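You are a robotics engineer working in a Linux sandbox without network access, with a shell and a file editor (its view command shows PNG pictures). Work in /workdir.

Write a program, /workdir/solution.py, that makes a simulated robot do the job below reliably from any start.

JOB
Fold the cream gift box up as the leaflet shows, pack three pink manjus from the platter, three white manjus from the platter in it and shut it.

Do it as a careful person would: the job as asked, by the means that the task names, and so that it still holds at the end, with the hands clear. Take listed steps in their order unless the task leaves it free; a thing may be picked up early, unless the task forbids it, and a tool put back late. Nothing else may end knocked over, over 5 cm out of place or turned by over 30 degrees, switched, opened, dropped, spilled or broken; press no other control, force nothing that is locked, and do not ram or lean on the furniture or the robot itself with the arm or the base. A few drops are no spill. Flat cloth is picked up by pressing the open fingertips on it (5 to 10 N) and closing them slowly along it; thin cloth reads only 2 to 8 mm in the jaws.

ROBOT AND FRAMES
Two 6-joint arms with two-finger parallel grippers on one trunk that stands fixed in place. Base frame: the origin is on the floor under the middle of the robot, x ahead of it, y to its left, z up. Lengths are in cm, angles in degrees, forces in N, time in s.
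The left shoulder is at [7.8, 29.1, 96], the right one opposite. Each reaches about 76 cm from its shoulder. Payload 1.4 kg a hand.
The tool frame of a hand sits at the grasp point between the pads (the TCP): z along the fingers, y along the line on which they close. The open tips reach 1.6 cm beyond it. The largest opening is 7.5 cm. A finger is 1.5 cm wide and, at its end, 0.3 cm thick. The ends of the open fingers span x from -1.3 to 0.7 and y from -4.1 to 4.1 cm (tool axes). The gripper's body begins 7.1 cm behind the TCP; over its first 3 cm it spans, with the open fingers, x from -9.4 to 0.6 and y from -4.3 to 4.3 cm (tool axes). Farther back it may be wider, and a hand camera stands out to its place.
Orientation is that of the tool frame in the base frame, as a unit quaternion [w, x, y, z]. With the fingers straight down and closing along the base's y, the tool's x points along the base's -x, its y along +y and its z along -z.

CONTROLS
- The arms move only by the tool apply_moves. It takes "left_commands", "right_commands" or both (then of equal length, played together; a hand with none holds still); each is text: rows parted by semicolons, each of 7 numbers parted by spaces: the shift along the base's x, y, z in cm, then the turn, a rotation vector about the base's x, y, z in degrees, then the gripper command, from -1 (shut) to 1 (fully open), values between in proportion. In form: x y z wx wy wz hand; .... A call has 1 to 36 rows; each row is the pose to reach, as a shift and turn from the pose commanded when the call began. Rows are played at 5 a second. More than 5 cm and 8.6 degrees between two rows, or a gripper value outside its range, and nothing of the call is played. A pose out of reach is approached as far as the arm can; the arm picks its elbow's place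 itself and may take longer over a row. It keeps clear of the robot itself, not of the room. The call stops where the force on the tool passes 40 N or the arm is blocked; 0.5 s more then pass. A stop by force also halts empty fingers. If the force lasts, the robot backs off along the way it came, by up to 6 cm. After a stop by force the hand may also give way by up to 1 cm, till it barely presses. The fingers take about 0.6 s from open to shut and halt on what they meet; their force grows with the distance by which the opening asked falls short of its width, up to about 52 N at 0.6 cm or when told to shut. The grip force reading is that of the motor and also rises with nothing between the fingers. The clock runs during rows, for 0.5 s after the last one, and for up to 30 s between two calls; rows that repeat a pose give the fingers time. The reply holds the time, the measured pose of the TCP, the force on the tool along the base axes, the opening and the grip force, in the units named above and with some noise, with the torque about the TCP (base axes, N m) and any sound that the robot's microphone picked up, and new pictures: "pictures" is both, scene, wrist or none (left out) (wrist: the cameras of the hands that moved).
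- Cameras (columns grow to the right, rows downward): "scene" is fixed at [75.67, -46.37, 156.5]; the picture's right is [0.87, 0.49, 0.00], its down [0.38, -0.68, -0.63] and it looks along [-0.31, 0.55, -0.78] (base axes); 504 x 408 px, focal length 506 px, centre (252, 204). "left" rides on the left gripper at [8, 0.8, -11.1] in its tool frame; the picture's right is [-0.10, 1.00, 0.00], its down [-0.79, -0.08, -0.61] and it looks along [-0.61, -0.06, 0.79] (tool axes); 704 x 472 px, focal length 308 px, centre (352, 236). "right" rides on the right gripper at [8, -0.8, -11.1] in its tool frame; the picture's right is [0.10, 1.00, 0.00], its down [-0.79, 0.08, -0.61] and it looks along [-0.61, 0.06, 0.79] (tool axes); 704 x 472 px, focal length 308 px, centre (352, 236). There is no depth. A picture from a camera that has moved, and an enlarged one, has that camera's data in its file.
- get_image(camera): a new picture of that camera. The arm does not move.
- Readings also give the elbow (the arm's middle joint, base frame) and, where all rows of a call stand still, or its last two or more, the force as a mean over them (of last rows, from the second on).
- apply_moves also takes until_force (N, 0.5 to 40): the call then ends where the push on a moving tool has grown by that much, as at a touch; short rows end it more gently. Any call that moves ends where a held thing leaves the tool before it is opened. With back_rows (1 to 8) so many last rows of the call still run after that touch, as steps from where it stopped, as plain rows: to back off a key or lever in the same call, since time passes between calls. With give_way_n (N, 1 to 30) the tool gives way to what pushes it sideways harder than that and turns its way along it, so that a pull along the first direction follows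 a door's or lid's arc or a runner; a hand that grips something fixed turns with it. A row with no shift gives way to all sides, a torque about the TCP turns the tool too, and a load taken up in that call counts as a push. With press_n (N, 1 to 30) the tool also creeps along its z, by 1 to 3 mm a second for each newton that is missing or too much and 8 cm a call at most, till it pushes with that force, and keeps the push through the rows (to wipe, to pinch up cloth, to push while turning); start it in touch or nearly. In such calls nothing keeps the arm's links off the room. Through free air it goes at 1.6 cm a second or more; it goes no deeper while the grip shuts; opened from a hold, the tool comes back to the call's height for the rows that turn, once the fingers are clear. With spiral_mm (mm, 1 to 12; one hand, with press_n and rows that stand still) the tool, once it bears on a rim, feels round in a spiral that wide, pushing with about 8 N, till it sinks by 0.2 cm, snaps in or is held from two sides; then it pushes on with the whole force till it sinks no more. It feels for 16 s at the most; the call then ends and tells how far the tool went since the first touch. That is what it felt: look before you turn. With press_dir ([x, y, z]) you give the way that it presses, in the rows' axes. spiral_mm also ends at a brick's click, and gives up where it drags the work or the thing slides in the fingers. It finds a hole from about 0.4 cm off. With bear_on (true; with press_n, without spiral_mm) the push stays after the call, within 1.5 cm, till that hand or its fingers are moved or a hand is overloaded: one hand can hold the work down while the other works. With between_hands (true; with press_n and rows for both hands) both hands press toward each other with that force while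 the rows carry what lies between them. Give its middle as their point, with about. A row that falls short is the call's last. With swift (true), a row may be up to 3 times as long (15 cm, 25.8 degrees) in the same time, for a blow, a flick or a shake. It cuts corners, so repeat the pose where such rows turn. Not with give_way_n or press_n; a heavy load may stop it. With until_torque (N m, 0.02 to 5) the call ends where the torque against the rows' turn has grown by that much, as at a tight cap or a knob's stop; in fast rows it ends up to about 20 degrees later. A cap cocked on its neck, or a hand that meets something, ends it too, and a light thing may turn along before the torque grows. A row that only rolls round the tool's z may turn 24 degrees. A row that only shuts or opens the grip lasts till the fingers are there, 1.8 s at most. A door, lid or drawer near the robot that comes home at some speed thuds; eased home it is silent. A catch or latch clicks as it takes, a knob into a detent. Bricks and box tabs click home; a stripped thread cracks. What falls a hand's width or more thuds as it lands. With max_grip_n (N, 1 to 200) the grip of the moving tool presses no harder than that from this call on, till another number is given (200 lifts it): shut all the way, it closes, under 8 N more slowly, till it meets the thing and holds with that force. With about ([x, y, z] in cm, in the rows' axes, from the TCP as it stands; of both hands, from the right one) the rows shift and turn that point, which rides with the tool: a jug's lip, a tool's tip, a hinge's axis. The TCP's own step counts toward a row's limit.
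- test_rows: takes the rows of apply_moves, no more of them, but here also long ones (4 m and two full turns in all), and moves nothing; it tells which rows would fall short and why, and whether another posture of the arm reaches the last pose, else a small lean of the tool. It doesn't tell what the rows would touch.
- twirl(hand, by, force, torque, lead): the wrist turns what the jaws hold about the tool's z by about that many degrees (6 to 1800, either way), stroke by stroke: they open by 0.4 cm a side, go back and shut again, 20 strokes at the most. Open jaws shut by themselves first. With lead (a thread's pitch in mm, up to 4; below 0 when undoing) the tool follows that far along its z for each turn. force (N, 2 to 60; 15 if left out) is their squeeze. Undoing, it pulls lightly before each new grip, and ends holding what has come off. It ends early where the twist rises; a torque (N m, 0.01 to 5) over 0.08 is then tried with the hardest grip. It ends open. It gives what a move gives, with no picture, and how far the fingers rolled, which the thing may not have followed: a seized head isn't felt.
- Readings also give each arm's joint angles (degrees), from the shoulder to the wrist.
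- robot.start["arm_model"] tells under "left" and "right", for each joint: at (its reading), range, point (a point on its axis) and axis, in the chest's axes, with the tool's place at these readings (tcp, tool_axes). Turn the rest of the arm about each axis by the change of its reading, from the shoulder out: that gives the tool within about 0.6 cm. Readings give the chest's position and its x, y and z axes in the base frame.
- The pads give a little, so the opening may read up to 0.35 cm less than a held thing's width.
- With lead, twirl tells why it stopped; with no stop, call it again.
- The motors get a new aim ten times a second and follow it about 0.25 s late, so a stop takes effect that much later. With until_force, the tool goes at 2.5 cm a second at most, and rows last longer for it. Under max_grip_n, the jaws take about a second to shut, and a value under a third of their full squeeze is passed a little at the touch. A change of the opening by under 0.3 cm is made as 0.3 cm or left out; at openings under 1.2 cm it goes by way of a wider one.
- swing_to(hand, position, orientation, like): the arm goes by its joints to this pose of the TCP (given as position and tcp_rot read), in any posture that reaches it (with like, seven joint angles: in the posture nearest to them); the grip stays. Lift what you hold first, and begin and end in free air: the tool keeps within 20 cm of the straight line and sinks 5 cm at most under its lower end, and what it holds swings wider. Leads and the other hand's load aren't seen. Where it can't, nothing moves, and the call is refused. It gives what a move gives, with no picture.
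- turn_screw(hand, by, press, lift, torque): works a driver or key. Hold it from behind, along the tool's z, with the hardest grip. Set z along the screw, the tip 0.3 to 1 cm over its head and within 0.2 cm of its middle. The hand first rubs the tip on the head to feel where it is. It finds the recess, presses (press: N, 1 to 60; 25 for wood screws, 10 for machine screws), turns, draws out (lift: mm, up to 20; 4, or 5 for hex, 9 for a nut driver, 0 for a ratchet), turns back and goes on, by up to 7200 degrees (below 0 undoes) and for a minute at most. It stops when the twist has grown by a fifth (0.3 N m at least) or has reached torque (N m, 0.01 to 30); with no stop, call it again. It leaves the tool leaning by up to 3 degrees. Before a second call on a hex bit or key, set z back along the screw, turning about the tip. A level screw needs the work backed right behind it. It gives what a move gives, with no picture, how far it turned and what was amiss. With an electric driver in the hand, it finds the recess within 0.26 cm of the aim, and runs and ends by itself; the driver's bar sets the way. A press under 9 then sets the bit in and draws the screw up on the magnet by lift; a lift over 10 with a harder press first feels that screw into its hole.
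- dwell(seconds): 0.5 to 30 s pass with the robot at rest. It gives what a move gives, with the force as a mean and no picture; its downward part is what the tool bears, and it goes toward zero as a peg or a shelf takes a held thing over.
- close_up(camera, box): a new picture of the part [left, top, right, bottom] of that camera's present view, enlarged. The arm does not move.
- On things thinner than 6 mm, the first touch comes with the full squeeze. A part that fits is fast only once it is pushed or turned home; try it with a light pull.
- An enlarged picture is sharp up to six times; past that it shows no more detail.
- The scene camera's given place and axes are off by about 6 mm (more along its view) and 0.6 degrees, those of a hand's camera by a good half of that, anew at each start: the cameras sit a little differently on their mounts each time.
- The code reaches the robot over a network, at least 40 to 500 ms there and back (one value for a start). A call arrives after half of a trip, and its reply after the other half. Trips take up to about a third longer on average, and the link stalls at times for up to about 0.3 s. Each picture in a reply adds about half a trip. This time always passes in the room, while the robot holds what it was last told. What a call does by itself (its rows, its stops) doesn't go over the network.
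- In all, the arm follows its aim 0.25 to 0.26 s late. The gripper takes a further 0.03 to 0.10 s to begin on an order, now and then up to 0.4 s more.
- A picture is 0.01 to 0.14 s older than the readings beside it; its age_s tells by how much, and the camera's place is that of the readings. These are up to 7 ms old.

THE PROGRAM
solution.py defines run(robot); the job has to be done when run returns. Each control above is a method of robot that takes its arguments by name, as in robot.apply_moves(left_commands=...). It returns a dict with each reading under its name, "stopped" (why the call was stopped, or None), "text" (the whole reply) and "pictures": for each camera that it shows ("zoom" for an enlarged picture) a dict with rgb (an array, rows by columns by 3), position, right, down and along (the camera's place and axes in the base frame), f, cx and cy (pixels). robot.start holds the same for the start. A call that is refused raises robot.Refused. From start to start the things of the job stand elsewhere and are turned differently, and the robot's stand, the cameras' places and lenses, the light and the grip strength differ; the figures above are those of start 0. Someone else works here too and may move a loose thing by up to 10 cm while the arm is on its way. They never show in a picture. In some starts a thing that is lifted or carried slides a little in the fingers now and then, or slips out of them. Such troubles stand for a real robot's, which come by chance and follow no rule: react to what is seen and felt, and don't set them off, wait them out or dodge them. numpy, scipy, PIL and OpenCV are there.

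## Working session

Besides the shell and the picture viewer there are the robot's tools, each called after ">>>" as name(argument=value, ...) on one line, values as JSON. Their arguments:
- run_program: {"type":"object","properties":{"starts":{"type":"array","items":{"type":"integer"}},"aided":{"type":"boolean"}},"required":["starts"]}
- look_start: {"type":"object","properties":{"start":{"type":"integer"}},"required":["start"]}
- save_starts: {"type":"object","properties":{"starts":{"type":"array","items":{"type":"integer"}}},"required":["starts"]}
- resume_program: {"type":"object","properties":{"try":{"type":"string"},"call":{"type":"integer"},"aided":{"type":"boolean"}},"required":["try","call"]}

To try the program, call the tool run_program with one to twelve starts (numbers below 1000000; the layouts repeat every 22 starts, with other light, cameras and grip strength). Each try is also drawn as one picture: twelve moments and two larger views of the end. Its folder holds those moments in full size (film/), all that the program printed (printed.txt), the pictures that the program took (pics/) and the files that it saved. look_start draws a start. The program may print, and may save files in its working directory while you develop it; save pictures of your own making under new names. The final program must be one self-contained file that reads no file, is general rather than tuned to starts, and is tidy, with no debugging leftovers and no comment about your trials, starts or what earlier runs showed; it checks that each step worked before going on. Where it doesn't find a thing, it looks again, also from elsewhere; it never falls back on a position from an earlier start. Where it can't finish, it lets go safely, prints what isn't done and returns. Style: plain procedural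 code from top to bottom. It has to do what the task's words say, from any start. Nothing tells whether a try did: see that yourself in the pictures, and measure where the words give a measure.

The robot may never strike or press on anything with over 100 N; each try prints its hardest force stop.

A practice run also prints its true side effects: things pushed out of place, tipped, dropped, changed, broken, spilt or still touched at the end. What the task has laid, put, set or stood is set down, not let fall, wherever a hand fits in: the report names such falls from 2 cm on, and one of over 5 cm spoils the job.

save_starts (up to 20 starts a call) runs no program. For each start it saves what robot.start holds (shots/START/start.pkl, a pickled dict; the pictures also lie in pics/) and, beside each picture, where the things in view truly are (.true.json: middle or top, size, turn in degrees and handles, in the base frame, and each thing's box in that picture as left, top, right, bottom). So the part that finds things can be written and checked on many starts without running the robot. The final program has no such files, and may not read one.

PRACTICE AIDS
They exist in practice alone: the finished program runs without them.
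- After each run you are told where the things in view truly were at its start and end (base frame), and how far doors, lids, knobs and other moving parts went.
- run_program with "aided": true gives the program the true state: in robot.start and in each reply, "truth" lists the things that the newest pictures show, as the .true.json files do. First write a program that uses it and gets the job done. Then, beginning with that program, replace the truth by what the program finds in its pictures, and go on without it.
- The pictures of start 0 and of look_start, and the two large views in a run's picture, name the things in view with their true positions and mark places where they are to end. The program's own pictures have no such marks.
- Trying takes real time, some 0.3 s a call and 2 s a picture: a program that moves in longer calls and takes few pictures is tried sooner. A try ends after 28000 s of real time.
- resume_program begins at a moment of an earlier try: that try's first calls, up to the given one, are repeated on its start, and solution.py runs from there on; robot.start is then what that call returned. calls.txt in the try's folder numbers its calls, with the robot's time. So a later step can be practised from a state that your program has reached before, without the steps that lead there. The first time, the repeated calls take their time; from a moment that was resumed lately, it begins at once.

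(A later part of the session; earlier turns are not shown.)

```bash
cd /workdir/dev; cat core.py body.py model.py boxfk.py
```

```text
import re
from functools import lru_cache
from itertools import product

import numpy as np
import cv2
from scipy.ndimage import map_coordinates
from scipy.optimize import least_squares
from scipy.spatial.distance import cdist
from scipy.spatial.transform import Rotation

HANDS = ('left', 'right')
OTHER = {'left': 'right', 'right': 'left'}
SIDE = {'left': 1, 'right': -1}
TABLE = 72.0
JOINTS = [0, 1, 3, 4, 5, 6]
CHEST = np.array([0.0, 0.0, 96.0])
LAG = np.array([0.33, 0.8, 0.45, 0.35, 0.45, 0.3])
GIVE = np.degrees(1 / np.array([80.0, 80.0, 80.0, 10.0, 10.0, 10.0]))
MASSES = np.triu(np.ones((6, 6)))[:, 1:] * [0.137, 0.098, 0.044, 0.039, 0.088]
MASS_PLACES = (np.eye(6)[1:] + np.eye(6)[[2, 3, 3, 4, 5]]) / 2
TIP = np.array([0.0, 0.0, 1.6])
UP = np.array([0.0, 0.0, 1.0])
SKEW = np.cross(np.eye(3), np.eye(3)[:, None]).reshape(3, 9)
S = {}


class Trouble(Exception):
    """A step that could not be done."""


# ---------------------------------------------------------------- geometry

def unit(v):
    v = np.array(v, float)
    return v / np.sqrt(dot(v, v))[..., None]


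def dot(a, b):
    return (a * b).sum(-1)


def cross(a, b):
    return apply(skew(a), b)


def skew(v):
    return (v @ SKEW).reshape(*v.shape[:-1], 3, 3)


def apply(R, v):
    return (R @ np.asarray(v, float)[..., None])[..., 0]


def turn(v):
    """Rotation matrices of rotation vectors in degrees."""
    v = np.radians(v)
    K, a = skew(v), np.sqrt(dot(v, v) + 1e-16)[..., None, None]
    return np.eye(3) + np.sin(a) / a * K + 2 * (np.sin(a / 2) / a) ** 2 * K @ K


def rotvec(R):
    v = np.array([R[2, 1] - R[1, 2], R[0, 2] - R[2, 0], R[1, 0] - R[0, 1]]) / 2
    sine, cosine = np.sqrt(v @ v), (R[0, 0] + R[1, 1] + R[2, 2] - 1) / 2
    if cosine < -0.9:
        return np.degrees(Rotation.from_matrix(R).as_rotvec())
    return np.degrees(v * np.arctan2(sine, cosine) / max(sine, 1e-15))


def frame(z, x):
    """Tool axes from the fingers' direction and a hint for its x axis."""
    z = unit(z)
    x = unit(x - z * dot(z, x)[..., None])
    return np.stack([x, cross(z, x), z + 0 * x], -1)


# ---------------------------------------------------------------- arm model

def chain(h, q):
    """Nominal TCP, tool axes, joint points and joint axes at one or many sets of angles."""
    m = S['arm'][h]
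    R = turn(m['axis'] * (q - m['at'])[..., None])
    for j in range(1, 6):
        R[..., j, :, :] = R[..., j - 1, :, :] @ R[..., j, :, :]
    links = apply(R, np.diff(m['point'], axis=0, append=[m['tcp']]))
    ends = CHEST + m['point'][0] + np.cumsum(links, -2)
    return ends[..., 5, :], R[..., 5, :, :] @ m['axes'], ends - links, apply(R, m['axis'])


def gravity_torques(O, P, A):
    centres = MASS_PLACES @ P
    centres[..., 4, :] += 4 * O[..., 2]
    return cross(A, MASSES @ centres - MASSES.sum(1)[:, None] * P)[..., 2] * -1


def true_chain(h, q, cal=None):
    """As chain, with the joint offsets, the sag and the mounting found by calibration."""
    c = S['cal'][h] if cal is None else cal
    T, O, P, A = chain(h, q + c[0:6] + c[6:12] * gravity_torques(*chain(h, q)[1:]))
    R, pivot = turn(c[12:15]), np.array([40.0, 15.0, 72.0])
    shift = pivot + c[15:18] - R @ pivot
    return (T + O @ c[18:21]) @ R.T + shift, R @ O, P @ R.T + shift, A @ R.T


def solve(h, p, R, q, model=true_chain, rounds=40):
    """Joint angles for a TCP pose, and how far they fall short of it."""
    lo, hi = S['arm'][h]['range']
    for _ in range(rounds):
        T, O, P, A = model(h, q)
        e = np.r_[p - T, 20 * np.radians(rotvec(R @ O.T))]
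        if np.abs(e).max() < 0.005:
            break
        J = np.r_[cross(A, T - P).T, 20 * A.T]
        d = np.degrees(np.linalg.solve(J.T @ J + 0.3 * np.eye(6), J.T @ e))
        q = np.clip(q + d * min(1, 25 / np.abs(d).max()), lo + 1.5, hi - 1.5)
    return q, np.abs(e).max()


def reading(h):
    r = S['reply']
    w, x, y, z = r[h + '_tcp_rot']
    return np.array(r[h + '_position'], float), Rotation.from_quat([x, y, z, w]).as_matrix()


def joints(h):
    """Measured joint angles, with the play of the first joint taken off."""
    q = np.array(S['reply'][h + '_joint angles'])[JOINTS]
    q[0] -= 0.16 * np.tanh((S['sent'][h][0] - q[0]) / 0.1)
    return q


def pose(h):
    """Where the middle between the fingertips truly is, and the tool's axes."""
    T, O = true_chain(h, joints(h))[:2]
    return T + O @ TIP, O


# ---------------------------------------------------------------- motion

def begin(robot):
    S.update(robot=robot, reply=robot.start, arm={}, cal={}, sent={}, command={}, aim={}, grip={}, lag={}, push={}, mount={}, things={}, angle={})
    for h in HANDS:
        m = robot.start['arm_model'][h]
        part = {k: np.array(m[k], float)[JOINTS] for k in ('at', 'point', 'axis', 'range')}
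        S['arm'][h] = dict(at=part['at'], point=part['point'], axis=unit(part['axis']),
                           range=part['range'].T, tcp=np.array(m['tcp']),
                           axes=Rotation.from_matrix(np.array(m['tool_axes']).T).as_matrix())
        S['cal'][h] = CAL_MEAN.copy()
        S['grip'][h] = 7.5
        restart(h)


def restart(h):
    """Take the measured pose as the commanded one, as the robot does at a stop."""
    S['sent'][h] = np.array(S['reply'][h + '_joint angles'])[JOINTS]
    S['command'][h] = chain(h, S['sent'][h])[:2]
    S['aim'][h] = S['sent'][h].copy()
    S['lag'][h], S['push'][h] = np.zeros(6), np.zeros(3)


def call(name, **arguments):
    reply = getattr(S['robot'], name)(**arguments)
    if 'left_position' in reply:
        S['reply'] = reply
    return reply


def aim(h):
    """The fingertip pose that the hand was last sent to."""
    T, O = true_chain(h, S['aim'][h])[:2]
    return T + O @ TIP, O


def way(p=None, R=None, gap=None, push=None, **angle):
    """A waypoint: fingertip place, tool axes, opening and a force to exert. None keeps the last."""
    return dict(p=None if p is None else np.array(p, float), R=R, gap=gap, push=push, angle=angle)


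def plan(paths, speed=3.0, spin=6.0):
    """Rows of joint angles, opening and force that lead through the waypoints of each hand."""
    rows = {h: [] for h in paths}
    last = {h: (*aim(h), S['grip'][h], S['push'][h], S['aim'][h]) for h in paths}
    for i in range(max(len(v) for v in paths.values())):
        goal, n = {}, 1
        for h, path in paths.items():
            w = path[i] if i < len(path) else way()
            goal[h] = [old if w[k] is None else w[k] for k, old in zip(('p', 'R', 'gap', 'push'), last[h])]
            n = max(n, np.linalg.norm(goal[h][0] - last[h][0]) / speed,
                    np.linalg.norm(rotvec(goal[h][1] @ last[h][1].T)) / spin,
                    np.linalg.norm(np.subtract(goal[h][3], last[h][3])) / 2.0)
        n = int(np.ceil(n - 1e-3))
        for h in paths:
            p0, R0, gap0, push0, q = last[h]
            p1, R1, gap1, push1 = goal[h]
            for f in np.arange(1, n + 1) / n:
                R = turn(f * rotvec(R1 @ R0.T)) @ R0
                q, short = solve(h, p0 + f * (p1 - p0) - R @ TIP, R, q)
                if short > 0.3:
                    raise Trouble('the %s hand cannot reach %s' % (h, np.round(p1, 1)))
                rows[h].append((q, gap0 + f * (gap1 - gap0), push0 + f * (np.array(push1) - push0)))
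            last[h] = (p1, R1, gap1, np.array(push1, float), q)
    return rows


def led(h, q, push):
    """The joint angles to ask for so that the soft joints exert a force at q."""
    T, O, P, A = chain(h, q)
    lo, hi = S['arm'][h]['range']
    torque = apply(cross(A, (T + O @ TIP)[..., None, :] - P), push) / 100
    return np.clip(q + torque * (GIVE + S['cal'][h][6:12]), lo + 1.1, hi - 1.1)


def play(rows, hold=0, **options):
    """Send planned rows, leading each joint by its friction and by the force it is to exert."""
    rows = {h: r + r[-1:] * hold for h, r in rows.items()}
    for first in range(0, len(next(iter(rows.values()))), 36):
        commands, states = {}, {}
        for h in rows:
            lines, (p0, R0), states[h] = [], S['command'][h], []
            for q, gap, push in rows[h][first:first + 36]:
                S['lag'][h] = np.clip(S['lag'][h] + 4 * (q - S['aim'][h]), -LAG, LAG)
                S['sent'][h], S['aim'][h], S['grip'][h], S['push'][h] = led(h, q, push) + S['lag'][h], q, gap, push
                S['command'][h] = p, R = chain(h, S['sent'][h])[:2]
                states[h].append({k: S[k][h] for k in ('sent', 'aim', 'grip', 'push', 'command')})
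                lines.append(' '.join('%.3f' % v for v in (*(p - p0), *rotvec(R @ R0.T), np.clip(gap / 3.75 - 1, -1, 1))))
            commands[h + '_commands'] = '; '.join(lines)
        reply = call('apply_moves', pictures='none', **commands, **options)
        short = re.search(r'out of reach[^:]*: rows? (\d+)', reply['text'])
        for h in rows:
            if reply['stopped']:
                restart(h)
            elif short:
                for k, value in states[h][int(short.group(1)) - 1].items():
                    S[k][h] = value
        if reply['stopped'] or short:
            raise Trouble('the move ended early: %s' % (reply['stopped'] or 'out of reach'))


def move(speed=3.0, spin=6.0, hold=0, options=None, **paths):
    play(plan({h: w if isinstance(w, list) else [w] for h, w in paths.items()}, speed, spin), hold, **(options or {}))


# ---------------------------------------------------------------- calibration
# joint offsets, sag per N m, base turn and shift, tool shift, camera turn and shift
CAL_MEAN = np.r_[np.zeros(6), 0, 0.05, 0.03, 0.52, 0.6, 0, 0, -0.9, 0, 0, 0, 0.3, np.zeros(9)]
CAL_SPREAD = np.r_[1, 1, 1, 1.5, 1.5, 4, 1e-3, 0.02, 0.04, 0.1, 0.3, 1e-3, [0.6] * 3, [0.8] * 3, [0.1] * 3, [0.35] * 3, [0.35] * 3]


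def camera_pose(h, q, cal=None):
    c = S['cal'][h] if cal is None else cal
    T, O = true_chain(h, q, c)[:2]
    R, t = S['mount'][h]
    return O @ turn(c[21:24]) @ R, T + O @ (t + c[24:27])

# ---------------------------------------------------------------- the hand as balls (x, [y,] z, radius in tool axes)
FINGER = np.array([(0.45, 1.45, 0.11), (-0.4, 1.45, 0.11), (0.3, 0, 0.25), (-1.7, 0, 0.25), (0.25, -1.3, 0.37),
                   (-1.3, -1.3, 0.37), (-2.8, -1.3, 0.37), (0, -3, 0.7), (-2, -3, 0.7), (-3.9, -3, 0.7),
                   (-0.5, -5.9, 1.2), (-2.5, -5.5, 1.2), (-4.5, -5.1, 1.2), (-6.5, -5.7, 1.1), (-8.5, -6.2, 1.0)])
HAND = np.array([(x, s * r, z, r) for s in (1, -1) for x, z, r in FINGER]
                + [(x, y, -8.2, 1.3) for x in (-0.5, -3, -5.7, -8.3) for y in (-3.2, -1.1, 1.1, 3.2)]
                + [(-4.4, 0, z, 3.0) for z in (-11, -14, -17, -20)] + [(-7.8, 0, -10.3, 1.4)]
                + [(x, y, -8.2, 1.0) for x in (-1.5, -7.3) for y in (-4.7, 4.7)]
                + [(x, 0, -12.3, 0.8) for x in (0, 2, 4, 6)] + [(8.7, 0, -12.2, 1.9)])
ON_FINGER = np.arange(len(HAND) + 6) < 2 * len(FINGER)
SLIDE = np.outer(np.sign(HAND[:, 1]) * (1 * ON_FINGER[:-6] - (np.abs(HAND[:, 1]) > 4.5)), [0, 0.5, 0])
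MARGIN = np.r_[np.where(HAND[:, 2] < -10.5, 1.0, 1.8), [1.0] * 6]
RADII = np.r_[HAND[:, 3], 3.8, 4.0, 4.5, 4.5, 5, 5]
BULK = [10, 14, 25, 29, 30, 33, 42, 45, 47, 49, 56, 59, 60, 61, 63]


def balls(h, q, gap, model=true_chain):
    """Centres of the balls that make up the hand and the forearm."""
    T, O, P, _ = model(h, q)
    local = HAND[:, :3] + np.asarray(gap)[..., None, None] * SLIDE
    wrist, z = P[..., 4, :], O[..., 2]
    motor = wrist + 2 * unit(cross(z, cross(wrist - P[..., 5, :], z)))
    forearm = P[..., 3:4, :] + np.linspace(0, 1, 5)[:, None] * (P[..., 2:3, :] - P[..., 3:4, :])
    return np.concatenate([T[..., None, :] + local @ O.swapaxes(-1, -2), motor[..., None, :], forearm], -2)


def box_distance(points, half):
    d = np.maximum(np.abs(points) - half, 0)
    return np.sqrt(dot(d, d))
import numpy as np
# name: (parent, hinge point, hinge axis, outline) in flat blank coordinates
def mirror(P): return [(-x,y) for x,y in P][::-1]
EAR=[(10.45,7.35),(15.0,7.35),(15.0,11.25),(14.0,13.2),(10.45,13.2)]
WING=[(9.75,13.35),(10.55,13.65),(11.75,14.55),(13.05,16.3),(13.95,18.15),(13.95,24.75),(9.75,26.35)]
PANELS={
 'base':(None,(0,7.65),(-1,0),[(-10.15,-7.65),(10.15,-7.65),(10.15,7.65),(-10.15,7.65)]),
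 'rs':('base',(10.15,0),(0,-1),[(10.15,-7.35),(15.2,-7.35),(15.2,7.35),(10.15,7.35)]),
 'ls':('base',(-10.15,0),(0,1),mirror([(10.15,-7.35),(15.2,-7.35),(15.2,7.35),(10.15,7.35)])),
 'rbe':('rs',(0,7.33),(1,0),EAR),
 'lbe':('ls',(0,7.33),(1,0),mirror(EAR)),
 'rfe':('rs',(0,-7.33),(-1,0),[(x,-y) for x,y in EAR][::-1]),
 'lfe':('ls',(0,-7.33),(-1,0),[(-x,-y) for x,y in EAR]),
 'fw':('base',(0,-7.65),(-1,0),[(-10.25,-12.75),(10.25,-12.75),(10.25,-7.65),(-10.25,-7.65)]),
 'wt':('fw',(0,-12.75),(-1,0),[(-9.85,-13.44),(9.85,-13.44),(9.85,-12.75),(-9.85,-12.75)]),
 'iw':('wt',(0,-13.44),(-1,0),[(-9.55,-18.22),(-7.2,-18.22),(-7.2,-18.52),(-3.95,-18.52),(-3.95,-18.22),(3.95,-18.22),(3.95,-18.52),(7.2,-18.52),(7.2,-18.22),(9.55,-18.22),(9.85,-13.44),(-9.85,-13.44)]),
 'bw':('base',(0,7.65),(1,0),[(-10.15,7.65),(10.15,7.65),(10.15,12.78),(-10.15,12.78)]),
 'l':('bw',(0,12.78),(1,0),[(-9.75,12.78),(9.75,12.78),(9.75,27.1),(-9.75,27.1)]),
 'rlw':('l',(9.75,0),(0,-1),WING),
 'llw':('l',(-9.75,0),(0,1),mirror(WING)),
 'lf':('l',(0,27.1),(1,0),[(-9.2,27.1),(9.2,27.1),(8.05,31.35),(-8.05,31.35)]),
}
SLOTS=[[(3.75,-7.15),(7.4,-7.15),(7.4,-6.69),(3.75,-6.69)],[(-3.75,-7.15),(-7.4,-7.15),(-7.4,-6.69),(-3.75,-6.69)]]

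# ---------------------------------------------------------------- the box
MIDDLES = {name: np.r_[(np.min(v[3], 0) + np.max(v[3], 0)) / 2, 0.15] for name, v in PANELS.items()}
HALVES = np.array([np.r_[np.ptp(v[3], axis=0) / 2, 0.15] for v in PANELS.values()])


def panel_poses(angle):
    """For each panel, the turn and shift that take its flat place to its folded one (box frame)."""
    poses = {}
    for name, (parent, point, axis, _) in PANELS.items():
        R, t = poses.get(parent, (np.eye(3), np.zeros(3)))
        hinge, Rh = np.array([*point, 0.15]), turn(np.array([*axis, 0.0]) * angle.get(name, 0.0))
        poses[name] = R @ Rh, t + R @ (hinge - Rh @ hinge)
    return poses


def on_panel(name, x, y, **changes):
    """A point in the middle of the card and the panel's axes, in the base frame."""
    R, t = panel_poses({**S['angle'], **changes})[name]
    o, B = S['box']
    return o + B @ (R @ [x, y, 0.15] + t), B @ R


def touching(R, edge, normal, outward, depth):
    """Fingertip place at which the shut fingers, reaching over a panel's edge by depth, touch its face; and where they do."""
    tips = np.array([(x, y, 0) for x in (0.6, -0.55) for y in (0.22, -0.22)]) @ R.T
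    rays = np.array([(x, y, -1) for x in (0, -0.9) for y in (0.175, -0.175)]) @ R.T
    sunk = -depth - (tips @ outward).min()
    length = np.clip(-(tips @ outward + sunk) / np.maximum(rays @ outward, 1e-3), 0, 4)
    corners = np.r_[tips, tips + length[:, None] * rays]
    first = corners[np.argmax(corners @ normal)]
    p = edge + sunk * outward - (0.15 + first @ normal) * normal
    return p, p + first
```

```bash
cd /workdir/dev; cat room.py devlib.py cal0.py
```

```text
# ---------------------------------------------------------------- finding room
BAR = np.array([(4, 0, 83.9), (12, 42, 2.4)])
WHY = [0]


def radial(h, p):
    return unit((p - [6, SIDE[h] * 30, 0]) * [1, 1, 0])


def tool(h, p, pitch, side=0, roll=0):
    """Tool axes pitched away from the shoulder, leant sideways and rolled."""
    r = radial(h, p)
    return turn(side * r) @ turn(-pitch * cross(UP, r)) @ frame(-UP, -r) @ turn(np.multiply.outer(roll, UP))


def rough_posture(h, p, R):
    """Joint angles for fingertip poses by the arm's plain geometry, or None where it is too short."""
    wrist, z = p + R @ [-4.4, 0, -18.3], R[..., 2]
    r = radial(h, wrist)
    across = cross(UP, r)
    link = unit(z - across * dot(z, across)[..., None])
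    d = wrist - 7.4 * link - [6, SIDE[h] * 30, 96] - 2 * r
    cosine = (dot(d, d) - 26.4 ** 2 - 25.2 ** 2) / (2 * 26.4 * 25.2)
    if np.abs(cosine).max() > 0.985:
        return None
    bend = np.arccos(cosine)
    shoulder = np.arctan2(dot(d, r), d[..., 2]) - np.arctan2(25.2 * np.sin(bend), 26.4 + 25.2 * cosine)
    pitch = np.arctan2(dot(link, r), link[..., 2]) % (2 * np.pi)
    axis = cross(link, across)
    q = np.stack([-SIDE[h] * np.arctan2(r[..., 1], r[..., 0]), shoulder, bend + 0.24, pitch - shoulder - bend - 0.24,
                  np.arccos(-SIDE[h] * dot(z, across)),
                  -SIDE[h] * np.arctan2(dot(R[..., 1], axis), -dot(R[..., 0], axis))], -1)
    return np.degrees(q) - S['cal'][h][:6]


def posture(h, p, R, spare=5.0):
    """Joint angles for fingertip poses, or None where one of them is out of reach."""
    lo, hi = S['arm'][h]['range']
    q = rough_posture(h, p, R)
    if q is None or np.any(q < lo - 5) or np.any(q > hi + 5):
        return None
    T, O = true_chain(h, q)[:2]
    q = rough_posture(h, 2 * p - T - O @ TIP, R @ O.swapaxes(-1, -2) @ R)
    return q if q is not None and np.all(q > lo + spare) and np.all(q < hi - spare) else None


@lru_cache(maxsize=512)
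def slabs(angles):
    """Axes and middles of the panels in the box frame."""
    poses = panel_poses(dict(angles))
    return np.array([R for R, _ in poses.values()]), np.array([t + R @ MIDDLES[k] for k, (R, t) in poses.items()])


def clearance(h, q, gap, angles=({},), touch=(), push=None):
    """The room that the arm has to the robot, the table and the things on it at each posture; and its balls."""
    true, asked = balls(h, q, gap), balls(h, q if push is None else led(h, q, push), gap, chain)
    free = {False: -RADII, True: 99 * ON_FINGER - RADII}
    room = {'robot': np.minimum(box_distance(asked - BAR[0], BAR[1]) - MARGIN, box_distance(true - BAR[0], BAR[1]) - 0.5) - RADII,
            'post': (box_distance(asked - [6, SIDE[h] * 30, 91], [1.5, 1.5, 5]) - 5.2 - RADII)[:, :-2],
            'table': true[..., 2] - TABLE + free['table' in touch]}
    for name, (centre, axes, half) in S['things'].items():
        room[name] = box_distance((true - centre) @ axes, half) + free[name in touch]
    room = {name: r.min(-1) for name, r in room.items()}
    if 'box' in S:
        o, B = S['box']
        R, t = map(np.array, zip(*[slabs(tuple({**S['angle'], **angle}.items())) for angle in angles]))
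        away = box_distance((((true - o) @ B)[:, None] - t[:, :, None]) @ R, HALVES[:, None]) - RADII
        flat = (R[..., 2, 2] > 0.99) & (t[..., 2] < 0.5) & ('table' in touch)
        away += 99 * (flat | [name in touch for name in PANELS])[..., None] * ON_FINGER
        room.update(zip(PANELS, away.min(-1).T))
    WHY[0] = min((r.min(), k) for k, r in room.items())
    return np.min(list(room.values()), 0), np.array([true, asked])


def apart(a, b, some=slice(None)):
    """The room between two arms, for each posture of the second."""
    a, b, r = a[:, :, some], b[:, :, some], RADII[some]
    gaps = [(cdist(b[i].reshape(-1, 3), a[i].reshape(-1, 3)) - np.tile(r, a.shape[1])).min(1) for i in (0, 1)]
    return (np.minimum(gaps[0] - 0.7, gaps[1] - 1.5).reshape(-1, len(r)) - r).min(1)


def rate(h, path, touch):
    """The least room along a path, and the balls that the arm fills on it."""
    q = posture(h, np.array([w['p'] for w in path]), np.array([w['R'] for w in path]))
    if q is None:
        return -99.0, None
    push = np.array([np.zeros(3) if w['push'] is None else w['push'] for w in path])
    room, filled = clearance(h, q, [w['gap'] for w in path], [w['angle'] for w in path], touch, push)
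    return room.min(), filled


def ranked(options, enough=1.5, keep=200):
    """Options (cost, hand, path, what may be touched) that have room, best first by room less cost."""
    found = []
    for cost, h, path, touch in sorted(options, key=lambda o: o[0]):
        room, filled = rate(h, path, touch)
        if room > -0.3:
            found.append(dict(cost=cost, hand=h, path=path, room=min(room, enough), balls=filled, why=WHY[0]))
        if len(found) >= keep:
            break
    return sorted(found, key=lambda o: o['cost'] - o['room'])


def choose(options, what):
    found = ranked(options)
    if not found:
        raise Trouble('no room to ' + what)
    debug(what, found[0])
    return found[0]


def choose_pair(options, helpers, what, extra=lambda a, b: 0.0):
    """The best working path together with a place for the other hand."""
    best, support = (-99.0,), {}
    for a in ranked(options):
        h = OTHER[a['hand']]
        if h not in support:
            support[h] = ranked(helpers(h), keep=600)
        if a['room'] - a['cost'] <= best[0] or not support[h]:
            continue
        bounds = apart(a['balls'][:, ::-3], np.stack([b['balls'][:, -2] for b in support[h]], 1), BULK)
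        for b, bound in zip(support[h], bounds):
            room, cost = min(a['room'], b['room']), a['cost'] + b['cost']
            if bound > -0.3 and min(room, bound) - cost > best[0] and min(room, bound) - cost - extra(a, b) > best[0]:
                room = min(room, apart(a['balls'], b['balls'][:, -3:]).min())
                if room > -0.3:
                    best = max(best, (room - cost - extra(a, b), a, b), key=lambda o: o[0])
    if len(best) == 1:
        raise Trouble('no room to ' + what)
    debug(what, *best[1:])
    return best[1:]


def joint_rows(h, stops, gap):
    """Rows that lead through the given joint angles."""
    rows = []
    for a, b in zip(stops, stops[1:]):
        marks = [chain(h, a + f * (b - a)) for f in np.linspace(0, 1, 5)]
        steps = max(max(np.linalg.norm(u[0] - v[0]) / 3.0, np.linalg.norm(rotvec(u[1] @ v[1].T)) / 6.0)
                    for u, v in zip(marks, marks[1:]))
        n = max(1, int(np.ceil(4 * steps)))
        rows += [(a + f * (b - a), gap, np.zeros(3)) for f in np.arange(1, n + 1) / n]
    return rows


def exact(h, p, R):
    q = posture(h, p, R, spare=2.0)
    if q is not None:
        q, short = solve(h, p - R @ TIP, R, q)
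        if short < 0.1:
            return q
    return None


def travel(h, p, R, gap=None):
    """Bring a hand through free air to a fingertip pose."""
    gap = S['grip'][h] if gap is None else gap
    start, goal, k = S['aim'][h], exact(h, p, R), OTHER[h]
    if goal is None:
        raise Trouble('the %s hand cannot reach %s' % (h, np.round(p, 1)))
    other = clearance(k, S['aim'][k][None], S['grip'][k], push=S['push'][k])[1]

    def raised(point, axes, height):
        rise = max(0.0, TABLE + height - point[2])
        found = (exact(h, point + rise * UP - back * rise * radial(h, point), axes) for back in (0.0, 0.5, 1.0))
        return [q for q in found if q is not None][:1]

    best = -99.0, None
    for via, height in product(([], [exact(h, *parked(h))]), (0, 8, 12, 17, 23)):
        rows = joint_rows(h, [start] + raised(*aim(h), height) + via + raised(p, R, height) + [goal], gap)
        room, filled = clearance(h, np.array([start] + [row[0] for row in rows]), gap)
        room, steps = np.minimum(room, apart(other, filled)), 0.4 * np.arange(len(room))
        score = (room - np.minimum(2.0, np.minimum(room[0] + steps, room[-1] + steps[::-1]))).min()
        best = max(best, (score, rows), key=lambda o: o[0])
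        if score > -0.2:
            break
    if best[0] < -0.2: print('   travel score', h, round(best[0], 1))
    play({h: best[1]})


def parked(h):
    p = np.array([28.0, 48.0 if h == 'left' else -32.0, 88.0])
    return p, tool(h, p, 15)


def park(*hands):
    for h in hands:
        travel(h, *parked(h))

# ======== dev helpers
import pickle, os
from PIL import Image
np.set_printoptions(precision=2, suppress=True, linewidth=200)
D={'n':0,'T':{},'log':[]}
_call=call
def note(r):
    t=r.get('truth')
    if t:
        for x in t:
            k=x['name'].replace('cream gift box','').strip() or 'box'
            if 'now' in x: k=''.join(w[0] for w in k.split())
            D['T'][k]=dict(x,n=D['n'])
        D['manju']=[x for x in t if 'manju' in x['name']]
def call(name,**k):
    r=_call(name,**k); D['n']+=1; note(r)
    if name not in ('close_up','get_image'):
        for l in r['text'].split('\n'):
            if l and not l.startswith(('clock','left_','right_','chest','left joints allow','right joints allow','stops so far')): print('   #',D['n'],l[:260])
        D['log'].append(({h:S['sent'][h].copy() for h in HANDS},{a:b for a,b in r.items() if a not in('pictures','text','truth')}))
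    D['meas']={h:np.array(S['reply'][h+'_joint angles'])[JOINTS] for h in HANDS}; D['name']=name
    try: pickle.dump(({a:b for a,b in S.items() if a not in('robot','reply')},{a:b for a,b in D.items() if a!='log'}),open('state_%d.pkl'%D['n'],'wb'))
    except Exception as e: print('pickle',e)
    return r
def resume(robot,run,n):
    D['shown']={}
    import glob
    a,b=pickle.load(open(glob.glob('/workdir/runs/%s*/'%run)[0]+'state_%d.pkl'%n,'rb')); S.update(a); D.update(b); S['robot']=robot; S['reply']=robot.start; note(robot.start); S.setdefault('angle',{}); S.setdefault('things',{}); [m.update(axis=np.array(m['axis'])) for m in S['arm'].values()]; S.setdefault('push',{h:np.zeros(3) for h in HANDS})
def tbox():
    b=D['T']['box']; return np.array([b['centre'][0],b['centre'][1],72.0]),turn([0,0,b['yaw']])
def angles():
    return ' '.join(f"{k}={v['now']:.0f}" for k,v in D['T'].items() if 'now' in v and v['n']==D['n'] and abs(v['now']-D.setdefault('shown',{}).get(k,0))>0.9 and not D['shown'].update({k:v['now']}))
def show(tag='',hands=HANDS):
    r=S['reply']; o,B=S.get('box') or tbox(); s=f"[{D['n']}] {tag}"
    for h in hands:
        p,R=pose(h); a,Ra=aim(h)
        s+=f" {h[0].upper()} {B.T@(p-o)} e{(B.T@(p-a)).round(2)} r{np.linalg.norm(rotvec(R@Ra.T)):.0f} F{(B.T@r[h+'_contact_force']).round(0)} g{r[h+'_finger_gap']:.2f}"
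    b=D['T'].get('box')
    print(s.replace('  ',' ').replace('[ ','['),angles(),(f"box{(B.T@(np.array(b['centre'])-o)).round(1)} {b['yaw']:.0f} t{b['tilt']}" if b and b['n']==D['n'] else ''))
def debug(what,*os):
    B=S['box'][1]; o=S['box'][0]
    print(' >',what,*[f"{a['hand'][0]} c{a['cost']:.1f} {a['why'][1]}{a['why'][0]:.1f} p{(B.T@(a['path'][0]['p']-o)).round(0)} z{(B.T@a['path'][0]['R'][:,2]).round(1)} x{(B.T@a['path'][0]['R'][:,0]).round(1)}".replace('  ',' ') for a in os],f"apart {apart(os[0]['balls'],os[1]['balls']).min():.1f}" if len(os)>1 else '') if VERBOSE else 0
VERBOSE=True

def solve_any(h,p,R):
    return solve(h,p-R@TIP,R,S['arm'][h]['at'].copy(),rounds=80)
def dev_calibrate():
    o,B=tbox(); S['box']=(o,B); top=o+[0,0,0.3]
    move(left=way([31,aim('left')[0][1]+4,93],tool('left',[31,20,0],15)),right=way(*parked('right')))
    for h in HANDS:
        V=[];M=[]
        for pitch,side,roll,dx,dy in ((10,0,0,0,0),(30,20,45,-4,0),(45,0,0,3,3),(30,-20,-45,0,-3),(20,10,-10,5,0)):
            tg=o+B@[dx,dy-(4 if h=='right' else 0),0]; R=tool(h,tg,pitch,side,roll); p=tg+[0,0,10]
            d=R@unit([-0.35,0,0.93]); cam=R@[8,0,-12.7]; p=tg+d*(10+cam[2])/d[2]-cam
            while solve_any(h,p+3*radial(h,p),R)[1]>0.1: p=p-radial(h,p)
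            move(hold=1,**{h:way(p,R)}); pic=call('get_image',camera=h)['pictures'][h]
            Rc,tc=given(pic); T,O=chain(h,np.array(S['reply'][h+'_joint angles'])[JOINTS])[:2]; M.append(np.r_[rotvec(O.T@Rc),O.T@(tc-T)])
            Rc,tc,e,ok=fit(pic,B.T@Rc,B.T@(tc-top),ranges=(40,30,20,20,12,8,5,3,3))
            if (np.abs(e)<1).mean()>0.7: V.append((joints(h),pic,B@Rc,top+B@tc))
        m=np.mean(M,0); S['mount'][h]=(turn(m[:3]),m[3:]); f,tp=calibrate(h,V)
        print(h,len(V),f[31:].reshape(-1,6).std(0),f[27:31],S['cal'][h])
        move(**{h:way(*parked(h))})
    call('get_image',camera='scene')
def W(x,y,z): o,B=S['box']; return o+B@[x,y,z]
def V(x,y,z): return S['box'][1]@np.array([x,y,z],float)
def zoom(p,w=50):
    c=S['scene']; u=project(c,*given(c),p); hh=w*408/504
    return call('close_up',camera='scene',box=[int(u[0]-w),int(u[1]-hh),int(u[0]+w),int(u[1]+hh)])
def cs(a): return np.cos(np.radians(a)),np.sin(np.radians(a))
def wzoom(h,w=70):
    pic=S['scene']; R,t=S['mount'][h]; u=project(dict(f=308.4,cx=352,cy=236),R,t,np.array([0.,0,1.6])); hh=w*472/704
    return call('close_up',camera=h,box=[int(u[0]-w),int(u[1]-hh),int(u[0]+w),int(u[1]+hh)])
```

```bash
cd /workdir/dev; cat f5.py
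```

```text
# ---------------------------------------------------------------- folding
def sync():
    if globals().get('DRY'): return
    call('get_image',camera='scene'); S['box']=tbox()
    for k,v in D['T'].items():
        if 'now' in v: S['angle'][k]=v['now']
    print('   sync',S['box'][0][:2],D['T']['box']['yaw'],*[f'{k}{v:.0f}' for k,v in S['angle'].items() if abs(v)>0.5])

def dev_things():
    m=np.array([x['centre'] for x in D['manju']]); c=m.mean(0); T=turn([0,0,-45])
    S['things']={'platter':(np.array([c[0],c[1],73.8]),T,np.array([7,11,1.8])),
                 'leaflet':(np.array([c[0],c[1],86.0])+T@[-24.5,46,0],T,np.array([21,11,14.0]))}

def leaning(z, camera):
    """Tool axes from directions in the box frame."""
    return frame(V(*z), V(*camera))


def holds(spots, path, force=16.0):
    """Ways for a hand to press the base down at one of the spots while the path is played."""
    strongest = max((w['push'] * [1, 1, 0] for w in path if w['push'] is not None), key=np.linalg.norm)
    moments = [dict(w, push=-force * UP) for w, v in zip(path, path[1:] + [way()]) if w['angle'] != v['angle']] + [way(push=-force * UP - 0.7 * strongest)]

    def helpers(h):
        options = []
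        for x, y, extra in spots:
            p = W(x, y, 0.3)
            for pitch in (-15, 0, 15, 25, 35, 45):
                for side in (-30, -15, 0, 15, 30):
                    for roll in (-90, -45, 0, 45, 90):
                        R = tool(h, p, pitch, side, roll)
                        cost = extra + abs(pitch) / 60 + abs(side) / 40 + abs(roll) / 300
                        path = [dict(w, p=p, R=R, gap=0.0) for w in moments] + [way(p - 2.5 * R[:, 2], R, 0.0)]
                        options.append((cost, h, path, ('table',)))
        return options
    return helpers


def press(b):
    h, w = b['hand'], b['path'][0]
    travel(h, w['p'] - 2.5 * w['R'][:, 2], w['R'], 0.0)
    move(speed=0.7, **{h: [way(w['p'] + 0.4 * UP), way(w['p'], push=w['push'])]})


def release(h):
    p, R = aim(h)
    move(speed=1.0, **{h: [way(push=np.zeros(3)), way(p - 2.5 * R[:, 2])]})


def work(a, b, path, speed=1.0, hold=0):
    """Play a path while the other hand presses and takes up most of the sideways force."""
    load = b['path'][0]['push']
    counter = [way(push=None if w['push'] is None else load - 0.7 * w['push'] * [1, 1, 0]) for w in path]
    return move(speed=speed, hold=hold, **{a['hand']: path, b['hand']: counter})


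def carry(centre, yaw):
    o, B = S['box']
    o2, B2 = np.array([*centre, TABLE]), turn([0, 0, yaw])
    options = []
    for h in HANDS:
        for name, sx in (('ls', -1), ('rs', 1)):
            if S['angle'].get(name, 0) > 45:
                for y in (-4, 0, 3, 5.5):
                    for camera in (-1, 1):
                        for lean in (0.0,):
                            R = leaning((-sx * lean, 0, -1), (0, camera, 0))
                            p = on_panel(name, sx * 13.2, y)[0]
                            options.append((abs(y - 3) / 10, h, [way(p - 4 * R[:, 2], R, 4.0), way(p, R, 4.0)], (name,)))
    for a in ranked(options):
        h, (above, grip) = a['hand'], a['path']
        goal = way(o2 + B2 @ B.T @ (grip['p'] - o) + 0.2 * UP, B2 @ B.T @ grip['R'], 4.0)
        S['box'] = o2, B2
        fits = rate(h, [goal, dict(goal, p=goal['p'] - 4 * goal['R'][:, 2])], ('ls', 'rs'))
        S['box'] = o, B
        if fits[0] > 0.3:
            break
    else:
        raise Trouble('no room to move the box')
    debug('carry', a)
    travel(h, above['p'], above['R'], 4.0)
    move(speed=1.0, hold=3, **{h: [grip, way(gap=0.0)]}); show('grip', [h])
    move(speed=1.0, spin=3, hold=1, **{h: dict(goal, gap=0.0)})
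    S['box'] = o2, B2; show('moved', [h])
    move(speed=1.0, **{h: [way(gap=3.0), way(), way(), way(goal['p'] - 4 * goal['R'][:, 2])]})
    park(h)


def fold_ear(name, last, depth=2.7, force=1.3):
    sx, sy, wall = (1 if name[0] == 'r' else -1), (1 if name[1] == 'b' else -1), name[0] + 's'
    now, first = S['angle'][wall], S['angle'].get(name, 0)
    angles = [first - 22] + list(np.linspace(first, last, 11))
    leans = np.interp(angles, [first, first + 30, 95, 150], [now, min(90, now + 8), min(90, now + 8), min(now, 72)])
    states = [{name: a, wall: s} for a, s in zip(angles, leans)]
    radii = np.interp(angles, [30, 90], [4.9, 4.3])
    places = [on_panel(name, sx * 15.0, sy * (7.33 + r), **state) for r, state in zip(radii, states)]
    options = []
    for h in HANDS:
        for pitch, side, roll, follow in product(range(-20, 31, 10), range(-24, 25, 12), range(-100, 101, 25), (0, 0.5, 1)):
            rolls = roll - sx * sy * follow * (np.clip(angles, first, 999) - (first + last) / 2)
            R, path, levers = tool(h, places[6][0], pitch, side), [], []
            if np.abs(rolls).max() > 115 or any(posture(h, places[i][0], R @ turn([0, 0, rolls[i]])) is None for i in (0, 6)):
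                continue
            for i, (state, (edge, P)) in enumerate(zip(states, places)):
                Ri = R @ turn([0, 0, rolls[i]])
                p, contact = touching(Ri, edge, P[:, 2], sx * P[:, 0], depth)
                p[2] = max(p[2], TABLE + 1.1)
                path.append(way(p, Ri, 0.0, force * np.clip(i / 4, 0, 1) * P[:, 2], **state))
                levers.append((edge - p) @ P[:, 2] + 1.5 * max(0, sy * P[:, 1] @ Ri[:, 0]) * (i < 5))
            slant = np.degrees(np.arccos(-R[:, 2] @ places[6][1][:, 0] * sx))
            cost = slant / 40 + 2 * max(levers[1:5]) + 0.8 * max(levers[5:]) + follow / 4 + (SIDE[h] == sx) / 4
            options.append((cost, h, [dict(path[0], p=path[0]['p'] + 3.5 * UP)] + path, (name, wall, 'table')))
    a, b = choose_pair(options, holds([(-sx * x, -sy * y, max(0, abs(y) - 5) / 15) for x in (0, 5.5) for y in (-10.5, -4.5, 0, 4.5, 10.5)], options[0][2], 10), 'fold the ' + name)
    h, path = a['hand'], a['path']
    press(b)
    travel(h, path[0]['p'], path[0]['R'], 0.0)
    work(a, b, path[1:8]); show('half', [h])
    work(a, b, path[8:], hold=1); show('over', [h])
    call('dwell', seconds=7)
    rest = 0.6 * last
    back = [dict(w, push=np.zeros(3)) for w in path[:0:-1] if w['angle'][name] > rest - 25]
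    work(a, b, back + [way(back[-1]['p'] + 3.5 * UP)]); show('back', [h])
    S['angle'][name] = rest
    release(b['hand'])
    park(h, b['hand'])



def finger(R, toward, point, gap, push, **angle):
    """A waypoint that puts the tip of one finger, the one that lies in the direction given, at a point."""
    return way(point - np.sign(R[:, 1] @ toward) * gap / 2 * R[:, 1], R, gap, push, **angle)


def brush(name, x, y, outward, states, camera, tilt, follow, lean, lift, squeeze):
    """Waypoints that raise a flat panel by the grip of one pad on its edge."""
    edge, P0 = on_panel(name, x, y)
    out = P0 @ [*outward, 0]
    along = cross(UP, out)
    R = frame(-UP - 0.07 * out + tilt * along, camera * along)
    path = [finger(R, out, edge + d * out + (z - 0.15) * UP, 6.5, -down * UP - inward * out)
            for d, z, down, inward in ((1.2, 2.5, 0, 0), (1.1, 0.5, 0, 0), (0.9, 0, 2.5, 0), (0, 0, 2.5, squeeze))]
    for i, state in enumerate(states):
        edge, P = on_panel(name, x, y, **state)
        Ri = turn(follow * rotvec(P @ P0.T)) @ turn(lean * i / len(states) * along) @ R
        path.append(finger(Ri, out, edge - 0.15 * P[:, 2], 6.5, P @ [-squeeze * outward[0], -squeeze * outward[1], lift], **state))
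    free = way(path[-1]['p'] + 1.5 * out, Ri, 6.5, np.zeros(3), **state)
    return path + [free, dict(free, p=free['p'] + 3 * UP)]


def scoop(name, x, y, outward, states, forces, camera, tilt, deep=1.3):
    """Waypoints that push a raised panel over: with a pad behind its edge, past the upright with the tip on its face."""
    out, path = V(*outward, 0), []
    along = cross(UP, out)
    for state, force in zip(states, forces):
        edge, P = on_panel(name, x, y, **state)
        r, t = P @ [*outward, 0], P[:, 2]
        lean = np.interp(r @ out, [0, 0.8], [0.07, 0.21])
        point = edge - 0.15 * t - deep * (unit(UP - lean * out) if r @ out > 0 else r)
        point[2] = max(point[2], TABLE + 0.2)
        push = force * unit(t - out * max(0, r @ out))
        path.append(finger(frame(-UP - lean * out + tilt * along, camera * along), out, point, 6.5, push, **state))
    before = dict(path[0], p=path[0]['p'] + 1.2 * out, push=np.zeros(3))
    return [dict(before, p=before['p'] + (deep + 2) * UP), before] + path


def perform(options, spots, what, press_n=16.0, extra=lambda a, b: 0.0):
    """Choose a path, hold the box down with the other hand and go to the path's beginning."""
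    a, b = choose_pair(options, holds(spots, options[0][2], press_n), what, extra)
    press(b)
    travel(a['hand'], *[a['path'][0][k] for k in ('p', 'R', 'gap')])
    return a, b


def finish(a, b):
    release(b['hand'])
    park(a['hand'], b['hand'])


def in_line(a, b):
    """The cost of holding beside the line of the working hand's push."""
    w = max((w for w in a['path'] if w['push'] is not None), key=lambda w: np.linalg.norm(w['push'][:2]))
    return abs(cross(w['p'] - b['path'][0]['p'], w['push'])[2]) / 40


def lift(options, spots, what, press_n=16.0):
    a, b = perform(options, spots, what, press_n, in_line)
    work(a, b, a['path'][1:4], 0.6); show('in', [a['hand']])
    work(a, b, a['path'][4:-2], 1.5); show('up', [a['hand']])
    call('dwell', seconds=2)
    work(a, b, a['path'][-2:])
    finish(a, b)


def bend(options, spots, what, seconds):
    a, b = perform(options, spots, what, 14.0, in_line)
    path = a['path']
    work(a, b, path[1:], hold=1); show('over', [a['hand']])
    call('dwell', seconds=seconds)
    back = [dict(w, push=np.zeros(3)) for w in path[-2:len(path) // 3:-1]]
    work(a, b, back + [way(back[-1]['p'] + 3.5 * UP)])
    finish(a, b)


def side_options(name, make):
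    sx = 1 if name == 'rs' else -1
    options = [(abs(y) / 12 + abs(tilt) * 20 + (SIDE[h] == sx), h, make(sx * 15.2, y, (sx, 0), camera, tilt), ('table', name, name[0] + 'fe', name[0] + 'be'))
               for h, y, camera, tilt in product(HANDS, range(-6, 7, 2), (-1, 1), (0, -0.1, 0.1))]
    return options, [(-sx * x, y, 0) for x in (3, 6) for y in (-5, -2.5, 0, 2.5, 5)]


def lift_side(name):
    states = [{name: a} for a in range(5, 31, 5)]
    lift(*side_options(name, lambda x, y, out, camera, tilt: brush(name, x, y, out, states, camera, tilt, 0.6, 0, 3.0, 11.0)), 'lift the ' + name)
    S['angle'][name] = 12


def bend_side(name, last):
    angles = np.linspace(S['angle'][name], last, max(4, int(last - S['angle'][name]) // 8))
    states, forces = [{name: a} for a in angles], np.interp(angles, [angles[0], angles[0] + 60, 128, 145], [1.5, 3.5, 4.5, 8])
    if last < 100: forces = 0 * forces + 1.0
    bend(*side_options(name, lambda x, y, out, camera, tilt: scoop(name, x, y, out, states, forces, camera, tilt, 1.6)), 'bend the ' + name, 8 if last > 100 else 0.5)
    S['angle'][name] = 85


def lift_front():
    states = [dict(fw=a, wt=0.15 * a, iw=0.15 * a) for a in (1, 2.5, 5, 8, 12, 16, 20, 24, 28, 32)]
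    options = [((SIDE[h] == sx) + (1 - follow), h, brush('iw', sx * 9.72, -15.5, (sx, 0), states, camera, 0, follow, 10, 1.5, 9.0), ('table', 'iw', 'wt', 'fw'))
               for h, sx, camera, follow in product(HANDS, (-1, 1), (-1, 1), (0, 0.3, 0.6))]
    lift(options, [(x, y, 0) for x in (-4, -2, 0, 2, 4) for y in (-6.5, -5, -3)], 'lift the front', 23.0)
    S['angle']['fw'] = 16


def bend_front():
    angles = np.linspace(S['angle']['fw'], 86, 9)
    states = [dict(fw=a, wt=b, iw=b) for a, b in zip(angles, np.interp(angles, [angles[0], angles[0] + 30], [0, 6]))]
    options = [(abs(x) / 12 + abs(tilt) * 5, h, scoop('iw', x, -18.22, (0, -1), states, [2.0] * 9, camera, tilt, 2.0), ('table', 'iw', 'wt', 'fw'))
               for h, x, camera, tilt in product(HANDS, (-2.5, 0, 2.5), (-1, 1), (0, -0.15, 0.15))]
    bend(options, [(x, y, max(0, y) / 5) for x in (-6, -3, 0, 3, 6) for y in (-1, 1.5, 4)], 'raise the front', 3)
    S['angle']['fw'] = 50


def trimmed(a, b, w, limit=8.0, within=0.45):
    """Go to a waypoint, adding to the push what the hand's error shows to be missing. Tells whether it got there."""
    h = a['hand']
    for _ in range(5):
        work(a, b, [dict(w, push=w['push'] + a['trim'])], 0.6)
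        T, O, P, A = chain(h, S['aim'][h])
        J, error = np.radians(cross(A, T + O @ TIP - P)), aim(h)[0] - pose(h)[0]
        trim = a['trim'] + 0.7 * np.linalg.solve(0.573 * J.T @ (GIVE[:, None] * J), error)
        a['trim'] = trim * min(1, limit / max(np.linalg.norm(trim), 1e-6))
        if np.linalg.norm(error) < within:
            return True
    return False


def roll_front(reach=3.9):
    inward, options = V(0, 1, 0), []
    now = S['angle']['fw']
    states = [(now - 10, 0, 0, 0), (now, 0, 0, 0), ((now + 86) / 2, 3, 3, 1), (85, 6, 6, 1.5), (87, 14, 11, 2), (87, 30, 13, 2.5), (87, 46, 13, 3), (88, 60, 14, 4),
              (88, 62, 25, 6), (88, 58, 42, 7), (88, 54, 59, 8), (88, 52, 75, 8), (89, 52, 90, 8), (89, 56, 100, 8)]
    for h, x, camera, tilt, lean in product(HANDS, (-2.5, 0, 2.5), (-1, 1), (0, -0.15, 0.15), (0.1, 0.2)):
        path = []
        for fw, wt, iw, force in states:
            R = leaning((tilt, lean * np.interp(wt + iw, [100, 150], [1, 0]), -1), (camera, 0, 0))
            state = dict(fw=fw, wt=wt, iw=iw)
            point, P = on_panel('iw', x, -13.44 - reach, **state)
            point = point - 0.15 * P[:, 2] - np.interp(wt + iw, [0, 12, 76, 92], [0.55, 0.3, 0.22, 0]) * inward
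            wall = on_panel('fw', x, -12.75, **state)[0] - 0.15 * inward
            gap = np.clip((point - wall) @ R[:, 1] * np.sign(R[:, 1] @ inward) + np.interp(wt + iw, [70, 100], [0.8, 0]), 0, 7.5) * (wt > 10)
            path.append(finger(R, inward, point, gap, force * P[:, 2] * ([1, 1, 1] if wt + iw < 90 else [0, 0, 1]), **state))
        options.append((abs(x) / 12 + abs(tilt) * 5 + (0.2 - lean) * 3, h, [dict(path[0], p=path[0]['p'] + 3 * UP)] + path, ('iw', 'wt', 'fw', 'rfe', 'lfe')))
    a, b = perform(options, [(x, y, max(0, y - 2) / 5) for x in (-6, -3, 0, 3, 6) for y in (2, 4, 5.5)], 'roll the front')
    h, path = a['hand'], a['path'][1:]
    a['trim'] = np.zeros(3)
    work(a, b, path[:3])
    for i in range(3, len(path)):
        ok = trimmed(a, b, path[i]); show(str(states[i][:3]) + str((S['box'][1].T @ a['trim']).round()), [h]) if i > 5 else 0
    move(hold=4, options=dict(max_grip_n=25), **{h: way(gap=0.0, push=-5 * UP)}); show('squeeze', [h]); zoom(W(3, -6, 3), 70)
    call('dwell', seconds=5); sync()
    move(speed=0.7, **{h: [way(push=np.zeros(3)), way(gap=3.0), way(), way(), way(aim(h)[0] + 6 * UP)]}); show('off', [h])
    S['angle'].update(fw=90, wt=90, iw=90, rs=90, ls=90, rfe=90, lfe=90)
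    finish(a, b); zoom(W(3, -6, 3), 70)
```

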